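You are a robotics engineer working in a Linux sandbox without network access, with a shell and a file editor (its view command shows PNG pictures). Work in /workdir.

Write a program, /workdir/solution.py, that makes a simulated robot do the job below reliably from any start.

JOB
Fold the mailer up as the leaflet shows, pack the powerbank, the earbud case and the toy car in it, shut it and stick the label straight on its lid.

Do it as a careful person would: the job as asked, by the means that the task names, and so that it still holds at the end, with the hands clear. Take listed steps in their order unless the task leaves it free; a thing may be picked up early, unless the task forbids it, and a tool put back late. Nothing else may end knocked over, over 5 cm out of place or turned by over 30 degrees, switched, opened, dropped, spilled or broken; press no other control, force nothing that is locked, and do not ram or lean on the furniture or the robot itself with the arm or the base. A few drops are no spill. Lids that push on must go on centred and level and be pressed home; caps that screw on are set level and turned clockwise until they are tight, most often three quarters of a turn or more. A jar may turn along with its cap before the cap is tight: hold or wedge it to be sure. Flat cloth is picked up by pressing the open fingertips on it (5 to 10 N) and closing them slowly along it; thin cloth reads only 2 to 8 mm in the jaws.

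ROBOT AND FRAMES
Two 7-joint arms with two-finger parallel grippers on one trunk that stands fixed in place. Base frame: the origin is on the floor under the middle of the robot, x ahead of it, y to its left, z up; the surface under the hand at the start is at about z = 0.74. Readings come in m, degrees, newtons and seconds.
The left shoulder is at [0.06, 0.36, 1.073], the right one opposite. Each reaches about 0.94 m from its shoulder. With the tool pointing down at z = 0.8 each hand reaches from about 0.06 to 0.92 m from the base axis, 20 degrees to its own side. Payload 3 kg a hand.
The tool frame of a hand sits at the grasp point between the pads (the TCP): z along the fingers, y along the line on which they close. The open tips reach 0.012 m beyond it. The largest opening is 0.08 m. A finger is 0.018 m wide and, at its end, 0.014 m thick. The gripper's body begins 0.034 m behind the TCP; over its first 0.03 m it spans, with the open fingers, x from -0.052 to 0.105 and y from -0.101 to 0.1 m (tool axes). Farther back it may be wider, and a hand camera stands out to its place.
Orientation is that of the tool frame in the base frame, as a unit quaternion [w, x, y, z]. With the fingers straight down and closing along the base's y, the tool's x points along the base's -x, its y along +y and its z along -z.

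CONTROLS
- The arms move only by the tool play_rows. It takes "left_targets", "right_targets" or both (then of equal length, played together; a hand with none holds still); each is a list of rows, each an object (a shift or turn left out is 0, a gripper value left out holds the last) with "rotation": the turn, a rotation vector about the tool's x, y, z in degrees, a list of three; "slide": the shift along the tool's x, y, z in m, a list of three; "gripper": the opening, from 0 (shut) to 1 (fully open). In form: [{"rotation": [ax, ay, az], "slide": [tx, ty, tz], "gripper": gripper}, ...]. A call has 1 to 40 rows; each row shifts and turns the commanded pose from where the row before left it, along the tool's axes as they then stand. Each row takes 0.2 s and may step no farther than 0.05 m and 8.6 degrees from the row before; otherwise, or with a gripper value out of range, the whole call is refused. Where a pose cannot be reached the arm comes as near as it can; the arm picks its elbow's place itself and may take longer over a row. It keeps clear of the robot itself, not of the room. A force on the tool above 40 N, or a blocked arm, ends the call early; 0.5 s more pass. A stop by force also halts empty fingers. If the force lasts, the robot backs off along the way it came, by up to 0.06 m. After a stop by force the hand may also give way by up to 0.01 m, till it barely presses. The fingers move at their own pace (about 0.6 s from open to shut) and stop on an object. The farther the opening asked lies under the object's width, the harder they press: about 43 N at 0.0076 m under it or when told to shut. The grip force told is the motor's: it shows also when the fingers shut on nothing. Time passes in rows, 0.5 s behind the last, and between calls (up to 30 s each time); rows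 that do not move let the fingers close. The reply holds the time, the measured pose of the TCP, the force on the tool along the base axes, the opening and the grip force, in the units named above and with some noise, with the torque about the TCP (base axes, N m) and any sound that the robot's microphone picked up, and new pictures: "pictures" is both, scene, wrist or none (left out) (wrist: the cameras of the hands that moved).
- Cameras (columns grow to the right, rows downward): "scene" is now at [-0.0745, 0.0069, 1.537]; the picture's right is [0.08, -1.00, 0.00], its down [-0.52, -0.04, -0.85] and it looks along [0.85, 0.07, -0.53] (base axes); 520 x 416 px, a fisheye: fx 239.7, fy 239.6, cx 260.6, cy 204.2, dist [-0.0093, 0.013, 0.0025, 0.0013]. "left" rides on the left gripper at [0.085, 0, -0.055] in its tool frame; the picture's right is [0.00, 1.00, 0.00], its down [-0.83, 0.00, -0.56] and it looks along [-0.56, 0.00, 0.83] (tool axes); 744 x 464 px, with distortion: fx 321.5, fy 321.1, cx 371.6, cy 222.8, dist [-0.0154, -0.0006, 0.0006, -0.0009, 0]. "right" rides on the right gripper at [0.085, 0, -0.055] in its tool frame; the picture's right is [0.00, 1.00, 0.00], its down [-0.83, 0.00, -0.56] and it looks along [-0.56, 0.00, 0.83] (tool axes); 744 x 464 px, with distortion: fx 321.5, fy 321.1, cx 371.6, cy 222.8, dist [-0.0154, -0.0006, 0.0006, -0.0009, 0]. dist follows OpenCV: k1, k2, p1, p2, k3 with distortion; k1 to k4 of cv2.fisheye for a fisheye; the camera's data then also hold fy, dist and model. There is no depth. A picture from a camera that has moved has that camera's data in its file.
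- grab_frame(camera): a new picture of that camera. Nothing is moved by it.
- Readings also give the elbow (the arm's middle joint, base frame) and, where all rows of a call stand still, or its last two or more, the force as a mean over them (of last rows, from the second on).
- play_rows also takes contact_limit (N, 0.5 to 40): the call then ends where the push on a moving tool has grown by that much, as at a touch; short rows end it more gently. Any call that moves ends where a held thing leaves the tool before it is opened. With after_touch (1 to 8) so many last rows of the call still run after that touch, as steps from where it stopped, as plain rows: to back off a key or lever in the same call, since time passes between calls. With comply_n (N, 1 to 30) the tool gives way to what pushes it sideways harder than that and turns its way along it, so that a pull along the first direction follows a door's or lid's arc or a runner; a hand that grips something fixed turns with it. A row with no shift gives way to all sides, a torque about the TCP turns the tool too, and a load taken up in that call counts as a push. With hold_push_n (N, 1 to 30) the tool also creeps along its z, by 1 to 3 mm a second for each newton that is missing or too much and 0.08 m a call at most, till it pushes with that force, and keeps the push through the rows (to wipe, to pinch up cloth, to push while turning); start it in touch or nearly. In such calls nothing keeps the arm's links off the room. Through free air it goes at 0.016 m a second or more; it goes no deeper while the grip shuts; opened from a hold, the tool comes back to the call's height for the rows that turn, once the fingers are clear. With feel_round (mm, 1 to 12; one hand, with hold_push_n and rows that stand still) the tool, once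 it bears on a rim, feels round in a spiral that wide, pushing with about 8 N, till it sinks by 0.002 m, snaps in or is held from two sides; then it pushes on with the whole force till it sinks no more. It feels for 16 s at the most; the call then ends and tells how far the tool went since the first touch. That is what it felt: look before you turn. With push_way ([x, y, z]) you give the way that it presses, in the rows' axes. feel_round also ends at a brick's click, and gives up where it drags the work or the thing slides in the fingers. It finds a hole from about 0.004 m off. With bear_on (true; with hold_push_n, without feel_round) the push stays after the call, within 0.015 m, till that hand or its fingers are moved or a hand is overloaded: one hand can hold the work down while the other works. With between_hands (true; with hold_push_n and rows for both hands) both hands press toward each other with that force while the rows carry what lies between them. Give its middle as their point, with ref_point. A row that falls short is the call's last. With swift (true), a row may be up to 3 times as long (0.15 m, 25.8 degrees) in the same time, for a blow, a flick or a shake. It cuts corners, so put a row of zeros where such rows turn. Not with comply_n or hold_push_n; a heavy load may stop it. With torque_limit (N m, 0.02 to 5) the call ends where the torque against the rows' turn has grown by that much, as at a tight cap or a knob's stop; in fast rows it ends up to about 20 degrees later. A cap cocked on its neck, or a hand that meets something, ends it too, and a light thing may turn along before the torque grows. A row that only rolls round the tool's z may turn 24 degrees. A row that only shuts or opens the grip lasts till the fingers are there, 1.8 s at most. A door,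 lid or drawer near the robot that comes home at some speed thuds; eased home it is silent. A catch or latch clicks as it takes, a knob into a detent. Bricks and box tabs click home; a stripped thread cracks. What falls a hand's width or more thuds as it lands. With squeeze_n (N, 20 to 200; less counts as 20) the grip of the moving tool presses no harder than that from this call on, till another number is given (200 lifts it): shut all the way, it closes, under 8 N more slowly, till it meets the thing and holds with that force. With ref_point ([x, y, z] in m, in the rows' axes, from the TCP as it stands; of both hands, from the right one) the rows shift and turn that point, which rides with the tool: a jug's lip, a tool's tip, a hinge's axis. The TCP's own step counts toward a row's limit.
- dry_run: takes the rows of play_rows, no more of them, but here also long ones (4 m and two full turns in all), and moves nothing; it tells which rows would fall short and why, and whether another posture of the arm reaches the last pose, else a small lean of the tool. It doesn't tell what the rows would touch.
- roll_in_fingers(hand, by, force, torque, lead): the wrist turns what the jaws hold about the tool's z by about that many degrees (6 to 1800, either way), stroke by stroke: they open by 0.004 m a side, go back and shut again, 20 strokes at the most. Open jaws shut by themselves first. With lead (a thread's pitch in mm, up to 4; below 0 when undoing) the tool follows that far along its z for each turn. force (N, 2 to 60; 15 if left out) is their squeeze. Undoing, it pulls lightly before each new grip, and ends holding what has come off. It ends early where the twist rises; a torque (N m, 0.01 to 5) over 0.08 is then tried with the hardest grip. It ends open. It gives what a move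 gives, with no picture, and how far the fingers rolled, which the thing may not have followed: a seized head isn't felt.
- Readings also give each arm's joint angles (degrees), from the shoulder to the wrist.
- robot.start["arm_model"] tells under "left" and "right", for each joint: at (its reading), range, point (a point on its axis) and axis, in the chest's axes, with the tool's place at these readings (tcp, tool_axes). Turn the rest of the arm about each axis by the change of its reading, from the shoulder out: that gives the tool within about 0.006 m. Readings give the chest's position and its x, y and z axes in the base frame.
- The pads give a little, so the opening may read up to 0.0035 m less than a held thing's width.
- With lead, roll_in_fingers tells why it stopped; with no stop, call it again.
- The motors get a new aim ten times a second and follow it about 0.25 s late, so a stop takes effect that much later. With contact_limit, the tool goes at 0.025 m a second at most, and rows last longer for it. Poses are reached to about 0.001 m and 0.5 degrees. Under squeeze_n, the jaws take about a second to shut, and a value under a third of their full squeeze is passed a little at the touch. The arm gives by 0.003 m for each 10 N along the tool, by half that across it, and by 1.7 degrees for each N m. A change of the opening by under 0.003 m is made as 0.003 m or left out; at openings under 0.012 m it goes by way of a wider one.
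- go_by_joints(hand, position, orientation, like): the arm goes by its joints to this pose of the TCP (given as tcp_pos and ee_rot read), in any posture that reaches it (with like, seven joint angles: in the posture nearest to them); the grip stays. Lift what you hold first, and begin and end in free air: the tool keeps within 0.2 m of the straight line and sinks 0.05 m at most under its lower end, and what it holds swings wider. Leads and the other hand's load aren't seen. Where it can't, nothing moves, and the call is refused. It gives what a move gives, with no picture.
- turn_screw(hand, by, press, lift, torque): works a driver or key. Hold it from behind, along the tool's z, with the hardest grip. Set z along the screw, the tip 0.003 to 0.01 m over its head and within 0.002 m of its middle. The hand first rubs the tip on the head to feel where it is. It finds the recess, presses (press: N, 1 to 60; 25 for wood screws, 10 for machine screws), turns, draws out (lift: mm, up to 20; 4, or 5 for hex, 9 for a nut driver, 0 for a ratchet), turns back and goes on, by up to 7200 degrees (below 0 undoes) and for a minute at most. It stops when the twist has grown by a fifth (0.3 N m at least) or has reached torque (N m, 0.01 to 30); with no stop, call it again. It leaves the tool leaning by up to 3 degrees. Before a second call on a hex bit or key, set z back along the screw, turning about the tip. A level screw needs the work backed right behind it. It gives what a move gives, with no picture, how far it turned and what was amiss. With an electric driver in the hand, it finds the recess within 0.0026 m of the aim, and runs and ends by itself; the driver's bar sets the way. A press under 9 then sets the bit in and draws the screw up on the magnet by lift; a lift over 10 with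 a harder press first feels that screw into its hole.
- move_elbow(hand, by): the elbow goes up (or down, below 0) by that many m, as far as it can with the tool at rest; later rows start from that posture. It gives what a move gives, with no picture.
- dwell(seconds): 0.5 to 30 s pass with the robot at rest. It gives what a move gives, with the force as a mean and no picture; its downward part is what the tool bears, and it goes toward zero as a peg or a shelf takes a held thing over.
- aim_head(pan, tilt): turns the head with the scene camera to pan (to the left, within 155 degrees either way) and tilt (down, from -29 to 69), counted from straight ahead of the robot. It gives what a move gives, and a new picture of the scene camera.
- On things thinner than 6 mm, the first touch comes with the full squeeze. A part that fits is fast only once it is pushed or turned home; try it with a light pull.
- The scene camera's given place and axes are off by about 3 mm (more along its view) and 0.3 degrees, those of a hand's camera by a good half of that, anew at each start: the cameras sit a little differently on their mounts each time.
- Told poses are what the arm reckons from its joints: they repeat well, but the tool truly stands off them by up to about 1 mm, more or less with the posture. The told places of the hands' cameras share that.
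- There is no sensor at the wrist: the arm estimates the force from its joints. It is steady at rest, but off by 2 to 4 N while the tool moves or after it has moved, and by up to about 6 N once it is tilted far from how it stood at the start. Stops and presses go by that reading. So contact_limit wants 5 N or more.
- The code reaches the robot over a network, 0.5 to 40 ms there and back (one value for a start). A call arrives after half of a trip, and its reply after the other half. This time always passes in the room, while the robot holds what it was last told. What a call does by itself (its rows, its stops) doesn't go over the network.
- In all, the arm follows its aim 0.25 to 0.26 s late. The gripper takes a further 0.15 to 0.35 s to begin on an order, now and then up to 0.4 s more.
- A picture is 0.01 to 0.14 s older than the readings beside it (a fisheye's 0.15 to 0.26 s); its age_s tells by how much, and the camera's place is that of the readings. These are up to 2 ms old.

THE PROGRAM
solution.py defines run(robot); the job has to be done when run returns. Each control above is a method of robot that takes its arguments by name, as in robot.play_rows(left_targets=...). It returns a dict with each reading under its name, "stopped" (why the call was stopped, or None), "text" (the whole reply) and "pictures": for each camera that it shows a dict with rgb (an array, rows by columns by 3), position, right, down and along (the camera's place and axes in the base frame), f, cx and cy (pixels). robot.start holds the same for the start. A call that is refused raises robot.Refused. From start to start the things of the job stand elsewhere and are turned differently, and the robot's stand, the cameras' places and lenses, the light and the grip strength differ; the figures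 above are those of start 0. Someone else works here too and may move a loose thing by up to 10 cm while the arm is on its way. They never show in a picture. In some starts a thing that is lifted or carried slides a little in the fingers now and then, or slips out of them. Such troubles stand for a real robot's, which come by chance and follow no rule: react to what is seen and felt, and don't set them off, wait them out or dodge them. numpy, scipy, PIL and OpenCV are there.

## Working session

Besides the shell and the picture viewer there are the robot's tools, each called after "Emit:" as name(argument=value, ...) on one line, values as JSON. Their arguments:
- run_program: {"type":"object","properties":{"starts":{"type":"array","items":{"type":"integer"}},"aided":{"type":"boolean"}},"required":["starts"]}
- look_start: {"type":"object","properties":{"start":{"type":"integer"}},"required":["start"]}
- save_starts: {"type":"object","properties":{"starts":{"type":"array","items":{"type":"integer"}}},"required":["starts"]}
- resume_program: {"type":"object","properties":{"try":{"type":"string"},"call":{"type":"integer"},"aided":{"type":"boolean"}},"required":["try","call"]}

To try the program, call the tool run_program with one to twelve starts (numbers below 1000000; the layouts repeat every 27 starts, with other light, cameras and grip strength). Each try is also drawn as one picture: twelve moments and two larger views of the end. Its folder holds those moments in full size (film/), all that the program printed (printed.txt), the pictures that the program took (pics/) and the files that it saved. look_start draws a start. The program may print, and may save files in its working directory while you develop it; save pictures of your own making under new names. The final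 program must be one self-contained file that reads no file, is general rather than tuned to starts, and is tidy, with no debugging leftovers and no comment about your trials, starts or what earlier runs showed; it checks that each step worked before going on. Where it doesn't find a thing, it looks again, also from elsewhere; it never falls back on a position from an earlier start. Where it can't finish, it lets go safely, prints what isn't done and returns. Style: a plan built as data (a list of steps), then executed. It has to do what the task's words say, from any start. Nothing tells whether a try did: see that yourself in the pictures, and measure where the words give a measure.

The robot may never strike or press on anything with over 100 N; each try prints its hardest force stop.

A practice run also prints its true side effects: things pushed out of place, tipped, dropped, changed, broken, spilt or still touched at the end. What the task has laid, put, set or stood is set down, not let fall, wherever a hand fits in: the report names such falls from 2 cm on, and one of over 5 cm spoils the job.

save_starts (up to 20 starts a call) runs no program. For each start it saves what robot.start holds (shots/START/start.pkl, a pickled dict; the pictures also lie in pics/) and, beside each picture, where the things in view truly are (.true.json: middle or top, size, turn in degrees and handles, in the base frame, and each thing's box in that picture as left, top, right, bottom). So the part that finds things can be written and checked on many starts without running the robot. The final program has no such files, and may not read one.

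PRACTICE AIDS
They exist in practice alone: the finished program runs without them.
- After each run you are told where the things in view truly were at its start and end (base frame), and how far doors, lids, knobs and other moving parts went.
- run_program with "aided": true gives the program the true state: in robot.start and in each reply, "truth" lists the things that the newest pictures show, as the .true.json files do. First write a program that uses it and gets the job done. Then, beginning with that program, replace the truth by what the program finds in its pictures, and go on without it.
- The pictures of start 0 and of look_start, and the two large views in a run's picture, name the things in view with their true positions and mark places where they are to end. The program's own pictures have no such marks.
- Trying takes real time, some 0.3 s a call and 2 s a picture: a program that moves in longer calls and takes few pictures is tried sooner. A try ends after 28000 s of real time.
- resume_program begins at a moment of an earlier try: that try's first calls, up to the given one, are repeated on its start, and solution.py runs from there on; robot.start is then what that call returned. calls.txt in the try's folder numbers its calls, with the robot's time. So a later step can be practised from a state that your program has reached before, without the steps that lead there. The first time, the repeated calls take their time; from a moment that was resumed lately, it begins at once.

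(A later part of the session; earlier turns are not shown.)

```bash
cd /workdir && ls -la . dev runs v | head -120
```

```text
.:
total 52
drwxr-xr-x  8 agent agent 4096 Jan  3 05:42 .
drwxr-xr-x 22 root  root  4096 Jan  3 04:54 ..
drwxr-xr-x  2 agent agent 4096 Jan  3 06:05 dev
-rwxr-xr-x  1 agent agent  126 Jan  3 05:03 last
drwxr-xr-x  2 agent agent 4096 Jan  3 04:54 pics
drwxr-xr-x 21 agent agent 4096 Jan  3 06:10 runs
drwxr-xr-x 29 agent agent 4096 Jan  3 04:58 shots
-rw-r--r--  1 agent agent 9691 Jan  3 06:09 solution.py
drwxr-xr-x  3 agent agent 4096 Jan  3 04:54 start0
drwxr-xr-x  2 agent agent 4096 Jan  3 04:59 v

dev:
total 92
drwxr-xr-x 2 agent agent  4096 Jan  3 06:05 .
drwxr-xr-x 8 agent agent  4096 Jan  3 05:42 ..
-rw-r--r-- 1 agent agent  2443 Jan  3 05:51 arm.py
-rw-r--r-- 1 agent agent  5803 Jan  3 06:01 base.py
-rw-r--r-- 1 agent agent   674 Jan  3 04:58 e1.py
-rw-r--r-- 1 agent agent  1696 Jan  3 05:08 e2.py
-rw-r--r-- 1 agent agent  2069 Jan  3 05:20 e3.py
-rw-r--r-- 1 agent agent  1456 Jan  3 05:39 e4.py
-rw-r--r-- 1 agent agent  1359 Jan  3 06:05 e5.py
-rw-r--r-- 1 agent agent  3560 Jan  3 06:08 fold.py
-rw-r--r-- 1 agent agent   858 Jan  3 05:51 k1.py
-rw-r--r-- 1 agent agent   492 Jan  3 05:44 lay.py
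-rw-r--r-- 1 agent agent   735 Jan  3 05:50 lay2.py
-rw-r--r-- 1 agent agent   753 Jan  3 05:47 m1.py
-rwxr-xr-x 1 agent agent   458 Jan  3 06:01 mk
-rw-r--r-- 1 agent agent 19085 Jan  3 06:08 mock.py
-rw-r--r-- 1 agent agent   847 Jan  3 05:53 mrun.py
-rw-r--r-- 1 agent agent  1482 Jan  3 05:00 vis.py

runs:
total 84
drwxr-xr-x 21 agent agent 4096 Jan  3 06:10 .
drwxr-xr-x  8 agent agent 4096 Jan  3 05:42 ..
drwxr-xr-x  4 agent agent 4096 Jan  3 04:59 003_start0
drwxr-xr-x  4 agent agent 4096 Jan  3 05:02 004_start2
drwxr-xr-x  4 agent agent 4096 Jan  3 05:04 005_start2
drwxr-xr-x  4 agent agent 4096 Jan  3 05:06 006_start2
drwxr-xr-x  4 agent agent 4096 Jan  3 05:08 007_start2
drwxr-xr-x  4 agent agent 4096 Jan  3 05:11 008_start2
drwxr-xr-x  4 agent agent 4096 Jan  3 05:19 009_start2
drwxr-xr-x  4 agent agent 4096 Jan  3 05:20 010_start2
drwxr-xr-x  4 agent agent 4096 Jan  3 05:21 011_start2
drwxr-xr-x  4 agent agent 4096 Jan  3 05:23 012_start2
drwxr-xr-x  4 agent agent 4096 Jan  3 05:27 013_start2
drwxr-xr-x  4 agent agent 4096 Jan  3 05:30 014_start5
drwxr-xr-x  4 agent agent 4096 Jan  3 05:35 015_start5
drwxr-xr-x  4 agent agent 4096 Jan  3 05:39 016_start5
drwxr-xr-x  4 agent agent 4096 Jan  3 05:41 017_start5
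drwxr-xr-x  4 agent agent 4096 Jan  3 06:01 018_start25
drwxr-xr-x  4 agent agent 4096 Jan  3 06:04 019_start25
drwxr-xr-x  4 agent agent 4096 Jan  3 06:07 020_start25
drwxr-xr-x  4 agent agent 4096 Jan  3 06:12 021_start25

v:
total 4676
drwxr-xr-x 2 agent agent    4096 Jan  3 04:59 .
drwxr-xr-x 8 agent agent    4096 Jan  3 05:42 ..
-rw-r--r-- 1 agent agent  285330 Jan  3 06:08 a.png
-rw-r--r-- 1 agent agent 2918830 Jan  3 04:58 all0.png
-rw-r--r-- 1 agent agent 1572499 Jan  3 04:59 b.png
```

```bash
cd /workdir && cat dev/base.py && cat dev/fold.py && cat dev/mk && cat last
```

```text
import numpy as np
import cv2
np.set_printoptions(suppress=True, linewidth=200)
import pickle
from scipy.spatial.transform import Rotation as Rot

def log(*a):
    with open('log.txt', 'a') as f: print(*a, file=f)

def unit(v):
    v = np.asarray(v, float)
    return v / np.linalg.norm(v)

def quat_to_mat(q):
    return Rot.from_quat([q[1], q[2], q[3], q[0]]).as_matrix()

def mat_to_quat(R):
    x, y, z, w = Rot.from_matrix(R).as_quat()
    return [float(w), float(x), float(y), float(z)]

def rot(axis, deg):
    return Rot.from_rotvec(unit(axis) * np.radians(deg)).as_matrix()

def sind(a): return np.sin(np.radians(a))
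def cosd(a): return np.cos(np.radians(a))
X, Y, Z = np.eye(3)
DOWN = np.diag([-1.0, 1.0, -1.0])
L, R_ = 'left', 'right'

def extra(r):
    skip = ('stops so far', 'clock', 'left_tcp', 'left_ee', 'left_ft', 'left_w', 'left_g', 'left_j', 'left_el', 'left joints', 'right_tcp', 'right_ee', 'right_ft', 'right_w', 'right_g', 'right_j', 'right_el', 'right joints', 'chest', 'head pan', 'left_mean', 'right_mean', 'left_still', 'right_still')
    return [l[:260] for l in r['text'].split('\n') if not l.startswith(skip)]

class Abort(Exception): pass
class Bot:
    soft = False
    def __init__(s, robot):
        s.r = robot
        s.last = robot.start
        if 'left_tcp_pos' not in s.last: s.last = robot.dwell(seconds=0.5)
        s.cmd = {h: s.pose(h) for h in ('left', 'right')}
        s.F = None
    def pose(s, h):
        return np.array(s.last[h + '_tcp_pos'], float), quat_to_mat(s.last[h + '_ee_rot'])
    def rows(s, start, poses, grip=None):
        out = []
        p, R = start
        for pz in poses:
            q, S = pz[:2]
            row = {'slide': (R.T @ (q - p)).tolist(), 'rotation': Rot.from_matrix(R.T @ S).as_rotvec(degrees=True).tolist()}
            if grip is not None: row['gripper'] = grip
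            if len(pz) > 2 and pz[2] is not None: row['gripper'] = float(np.clip(pz[2], 0, 1))
            out.append(row)
            p, R = q, S
        return out
    def line(s, a, b, step=0.04, turn=8):
        rv = Rot.from_matrix(a[1].T @ b[1]).as_rotvec()
        n = max(1, int(np.ceil(max(np.linalg.norm(b[0] - a[0]) / step, np.degrees(np.linalg.norm(rv)) / turn))))
        return [(a[0] + (b[0] - a[0]) * k / n, a[1] @ Rot.from_rotvec(rv * k / n).as_matrix()) + tuple(b[2:]) for k in range(1, n + 1)]
    def play(s, paths, grip=None, **kw):
        n = len(next(iter(paths.values())))
        for i in range(0, n, 40):
            args = {h + '_targets': s.rows(s.cmd[h], P[i:i + 40], grip) for h, P in paths.items()}
            s.last = s.r.play_rows(**args, **kw)
            e = extra(s.last)
            if e: log('  !', [l for l in e if 'as much as was asked' not in l] or 'touch')
            if any('out of reach' in l for l in e) and not s.soft: s.st('ABORT'); raise Abort
            bad = s.last['stopped'] or any('short' in l or 'reach' in l for l in e) or 'hold_push_n' in kw
            for h, P in paths.items():
                s.cmd[h] = s.pose(h) if bad else P[i:i + 40][-1][:2]
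            if bad and 'hold_push_n' not in kw: break
        return s.last
    def move(s, h, p, R=None, grip=None, step=0.04, turn=8, **kw):
        a = s.cmd[h]
        b = (np.array(p, float), a[1] if R is None else R)
        return s.play({h: s.line(a, b, step, turn)}, grip, **kw)
    def path(s, h, poses, grip=None, step=0.04, turn=8, **kw):
        a = s.cmd[h]; full = []
        for b in poses:
            b = (np.array(b[0], float),) + tuple(b[1:])
            full += s.line(a, b, step, turn); a = b
        return s.play({h: full}, grip, **kw)
    def grip(s, h, g, **kw):
        return s.play({h: [s.cmd[h]]}, g, **kw)
    def joints(s, h, p, R, like=None):
        s.last = s.r.go_by_joints(hand=h, position=[float(x) for x in p], orientation=mat_to_quat(R), **({'like': like} if like else {}))
        e = extra(s.last)
        if e: log('  !', e)
        s.cmd[h] = (np.array(p), R)
    def press(s, h, n=12, **kw):
        s.play({h: [s.cmd[h]] * 4}, hold_push_n=n, bear_on=True, **kw)
    def st(s, tag=''):
        f = lambda v, k='%.1f': ' '.join(k % x for x in v)
        log(tag, 't%.0f' % s.last['clock'], *['%s[%s] f[%s] w%.0f' % (h[0].upper(), f(s.F.loc(s.last[h + '_tcp_pos'])), f(s.F.R.T @ s.last[h + '_ft_force'], '%.0f'), s.last[h + '_width'] * 1000) for h in (L, R_)])
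    def truth(s, cam='scene', tag=''):
        T = {}
        for c in cam.split():
            T.update({t['name']: t for t in s.r.grab_frame(camera=c)['truth']})
        ab = lambda n: ''.join(w[0] for w in n.split()[1:]).upper()
        log('     >', tag, ' '.join('%s=%.0f' % (ab(n), t['now']) for n, t in sorted(T.items()) if abs(t.get('now', 0)) > 0.9), [T['mailer'][k] for k in ('centre', 'yaw', 'tilt')] if 'mailer' in T else '')
        return T

class Fr:
    def __init__(s, c, yaw, z=0.74):
        s.o = np.array([c[0], c[1], z]); s.R = rot(Z, yaw)
    def p(s, u, v, w): return s.o + s.R @ np.array([u, v, w]) / 1000
    def loc(s, p): return (s.R.T @ (np.array(p) - s.o) * 1000).round(1)
    def tool(s, z, x):
        z = unit(z); x = np.array(x, float); x = unit(x - z * (x @ z))
        return s.R @ np.stack([x, np.cross(z, x), z], 1)

HAND = {1: R_, -1: L}
def grip_pose(F, tip, yaw=0, lean=0, pitch=0, at=(0, 0, 12), gap=None, side=1):
    """tool point `at` (mm) placed at mailer point tip; for the right hand, mirrored by side=-1.
    yaw 0: camera toward front (y along -u), 90: camera outward; lean: top outward; pitch: top toward lid"""
    R = rot(X, -pitch) @ rot(Y, lean * side) @ rot(Z, yaw * side) @ np.array([[0, -1, 0], [-1, 0, 0], [0, 0, -1.]])
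    p = np.array([tip[0] * side, tip[1], tip[2]]) - R @ np.array([at[0], at[1] * side, at[2]])
    return (F.p(*p), F.R @ R, None if gap is None else gap / 80)
def hold(b, s, u, v, yaw=90, lean=0, pitch=0, gap=80, n=26, w=2.8, above=100):
    G = lambda w: grip_pose(b.F, (u, v, w), yaw, lean, pitch, (9 if lean else -9 if pitch else 0, 0, 12), gap, s)
    h = HAND[s]
    b.path(h, [G(w + above), G(w + 20)]); b.path(h, [G(w + 4)], step=0.008)
    b.path(h, [G(w - n * 0.32)], step=0.0012); b.st('hold')

def rise(b, s, dz=110):
    h = HAND[s]; b.move(h, b.cmd[h][0] + [0, 0, dz / 1000], step=0.02)

def park(b, *sides, yaw=45):
    for s in sides:
        h = HAND[s]; p, R = b.cmd[h]; w = max(b.F.loc(p)[2], 150)
        b.path(h, [(b.F.p(*b.F.loc(p)[:2], w), R), grip_pose(b.F, (270, -20, w), yaw, side=s)])

def touch(b, h, G, w0=4, w1=-3):
    b.path(h, [G(w0)], step=0.01)
    b.path(h, [G(w1)], step=0.001, contact_limit=6)
    dw = (b.pose(h)[0][2] - G(0)[0][2]) * 1000; b.st('touch %.1f' % dw)
    return dw

def front1(b):
    park(b, 1, -1)
    hold(b, -1, 74, 84, lean=14)
    G = lambda v, w: grip_pose(b.F, (-25, v, w), -8, 0, 0, (-9, 47, 12), 80)
    b.path(R_, [G(-130, 100), G(-130, -6)])
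    b.path(R_, [G(-120, -6)] + [G(-59 - 61 * cosd(a), 63 * sind(a) - 6 - max(0, a - 40) * .1) for a in range(3, 70, 3)], step=0.004); b.st(); b.truth()
    b.path(R_, [G(-59 - 63 * cosd(a), 63 * sind(a) - 12) for a in range(60, 20, -10)] + [G(-128, 12)], step=0.01); b.truth()

def front2(b, peak=143):
    rise(b, -1, 25)
    hold(b, -1, 50, 200, above=20, lean=8)
    G = lambda v, w: grip_pose(b.F, (-25, v, w), -8, 0, 0, (-9, 47, 12), 80)
    arc = lambda a, r=54: G(-59 - r * cosd(a) - 1.4 * sind(a), 1.4 + r * sind(a) - 1.4 * cosd(a))
    b.path(R_, [G(-59 - 62 * cosd(a), 63 * sind(a) - 8) for a in range(22, 91, 5)] + [arc(a, 55 - (a - 90) * .1) for a in [*range(95, 126, 5), *range(127, peak + 1, 2)]], step=0.006); b.st(); b.truth()
    b.path(R_, [arc(a, 52) for a in range(peak, 50, -10)], step=0.01); b.truth()
    park(b, 1); rise(b, -1, 60)

def flap(b):
    G = lambda v, w, gap=0: grip_pose(b.F, (45, v, w), 90, 0, 0, (0, 14, 12), gap, -1)
    b.path(L, [G(300, 60)])
    g = touch(b, L, lambda w: G(300, w)) + GAP
    hold(b, 1, 10, -38, 0)
    b.path(L, [G(298, g), G(294, g), G(292, g), G(290, g)] + [G(236.5 + 53.5 * cosd(a), g + 53.5 * sind(a)) for a in range(2, 48, 3)], step=0.003); b.st(); b.truth('left')
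    b.path(L, [G(300, 25), G(300, 4)], step=0.008); b.truth('left')
    b.path(L, [G(236.5 + 55.5 * cosd(a), 57 * sind(a) - 8) for a in range(12, 90, 4)], step=0.004); b.st(); b.truth('left')
    b.path(L, [G(236.5 + 57 * cosd(a), 50 * sind(a) - 5) for a in range(70, 21, -10)] + [G(295, 20), G(295, 70)], step=0.01); b.truth('left')
    park(b, 1)
GAP = 0.3
def back(b, peak=138, u=-15):
    hold(b, 1, 215, 0, gap=74)
    def G(th, lam, fl=90, gap=0):
        p = np.array([59, 1.4]) + 63 * np.array([cosd(th), sind(th)]) + 115 * np.array([cosd(lam), sind(lam)]) + 42 * np.array([cosd(fl), sind(fl)])
        return grip_pose(b.F, (u, *p), 90, 0, 90 - fl, (0, 0, 0), gap, -1)
    H = lambda v, w, gap: grip_pose(b.F, (u, v, w), 90, 0, 0, (0, -gap / 2, 12), gap, -1)
    b.path(L, [H(297, 60, 80), H(297, 18, 80)], step=0.01)
    b.path(L, [H(280, 20, 80), H(262, 30, 60), H(238, 30, 20)], step=0.005)
    b.path(L, [G(0, 0)], step=0.003); b.grip(L, 0); b.st('pinch'); b.truth('left')
    for lo, hi in ((3, 31), (33, 101), (102, 130), (130, peak + 1)):
        b.path(L, [G(a, a) for a in range(lo, hi, 2)], step=0.007, turn=4); b.st(); b.truth()
    b.path(L, [G(a, a) for a in range(peak, 68, -4)], step=0.015); b.st()
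    b.grip(L, .6); rise(b, -1, 40); b.truth('left scene')
#!/bin/bash
# dev/mk "step;step"  -> solution.py for an aided real run
cd /workdir; cat dev/base.py dev/fold.py > solution.py
cat >> solution.py <<X

def run(robot):
    b = Bot(robot)
    for n in """$1""".split(';'):
        log('==', n)
        T = b.truth(); b.F = Fr(T['mailer']['centre'], T['mailer']['yaw'])
        try: eval(n if '(' in n else n + '(b)')
        except Abort: log(b.last['left_joint angles'], b.last['right_joint angles']); return
X
#!/bin/bash
d=$(ls -d /workdir/runs/* | tail -1); echo $d; date; cat $d/log.txt $d/printed.txt 2>/dev/null| cut -c1-${1:-300}
```

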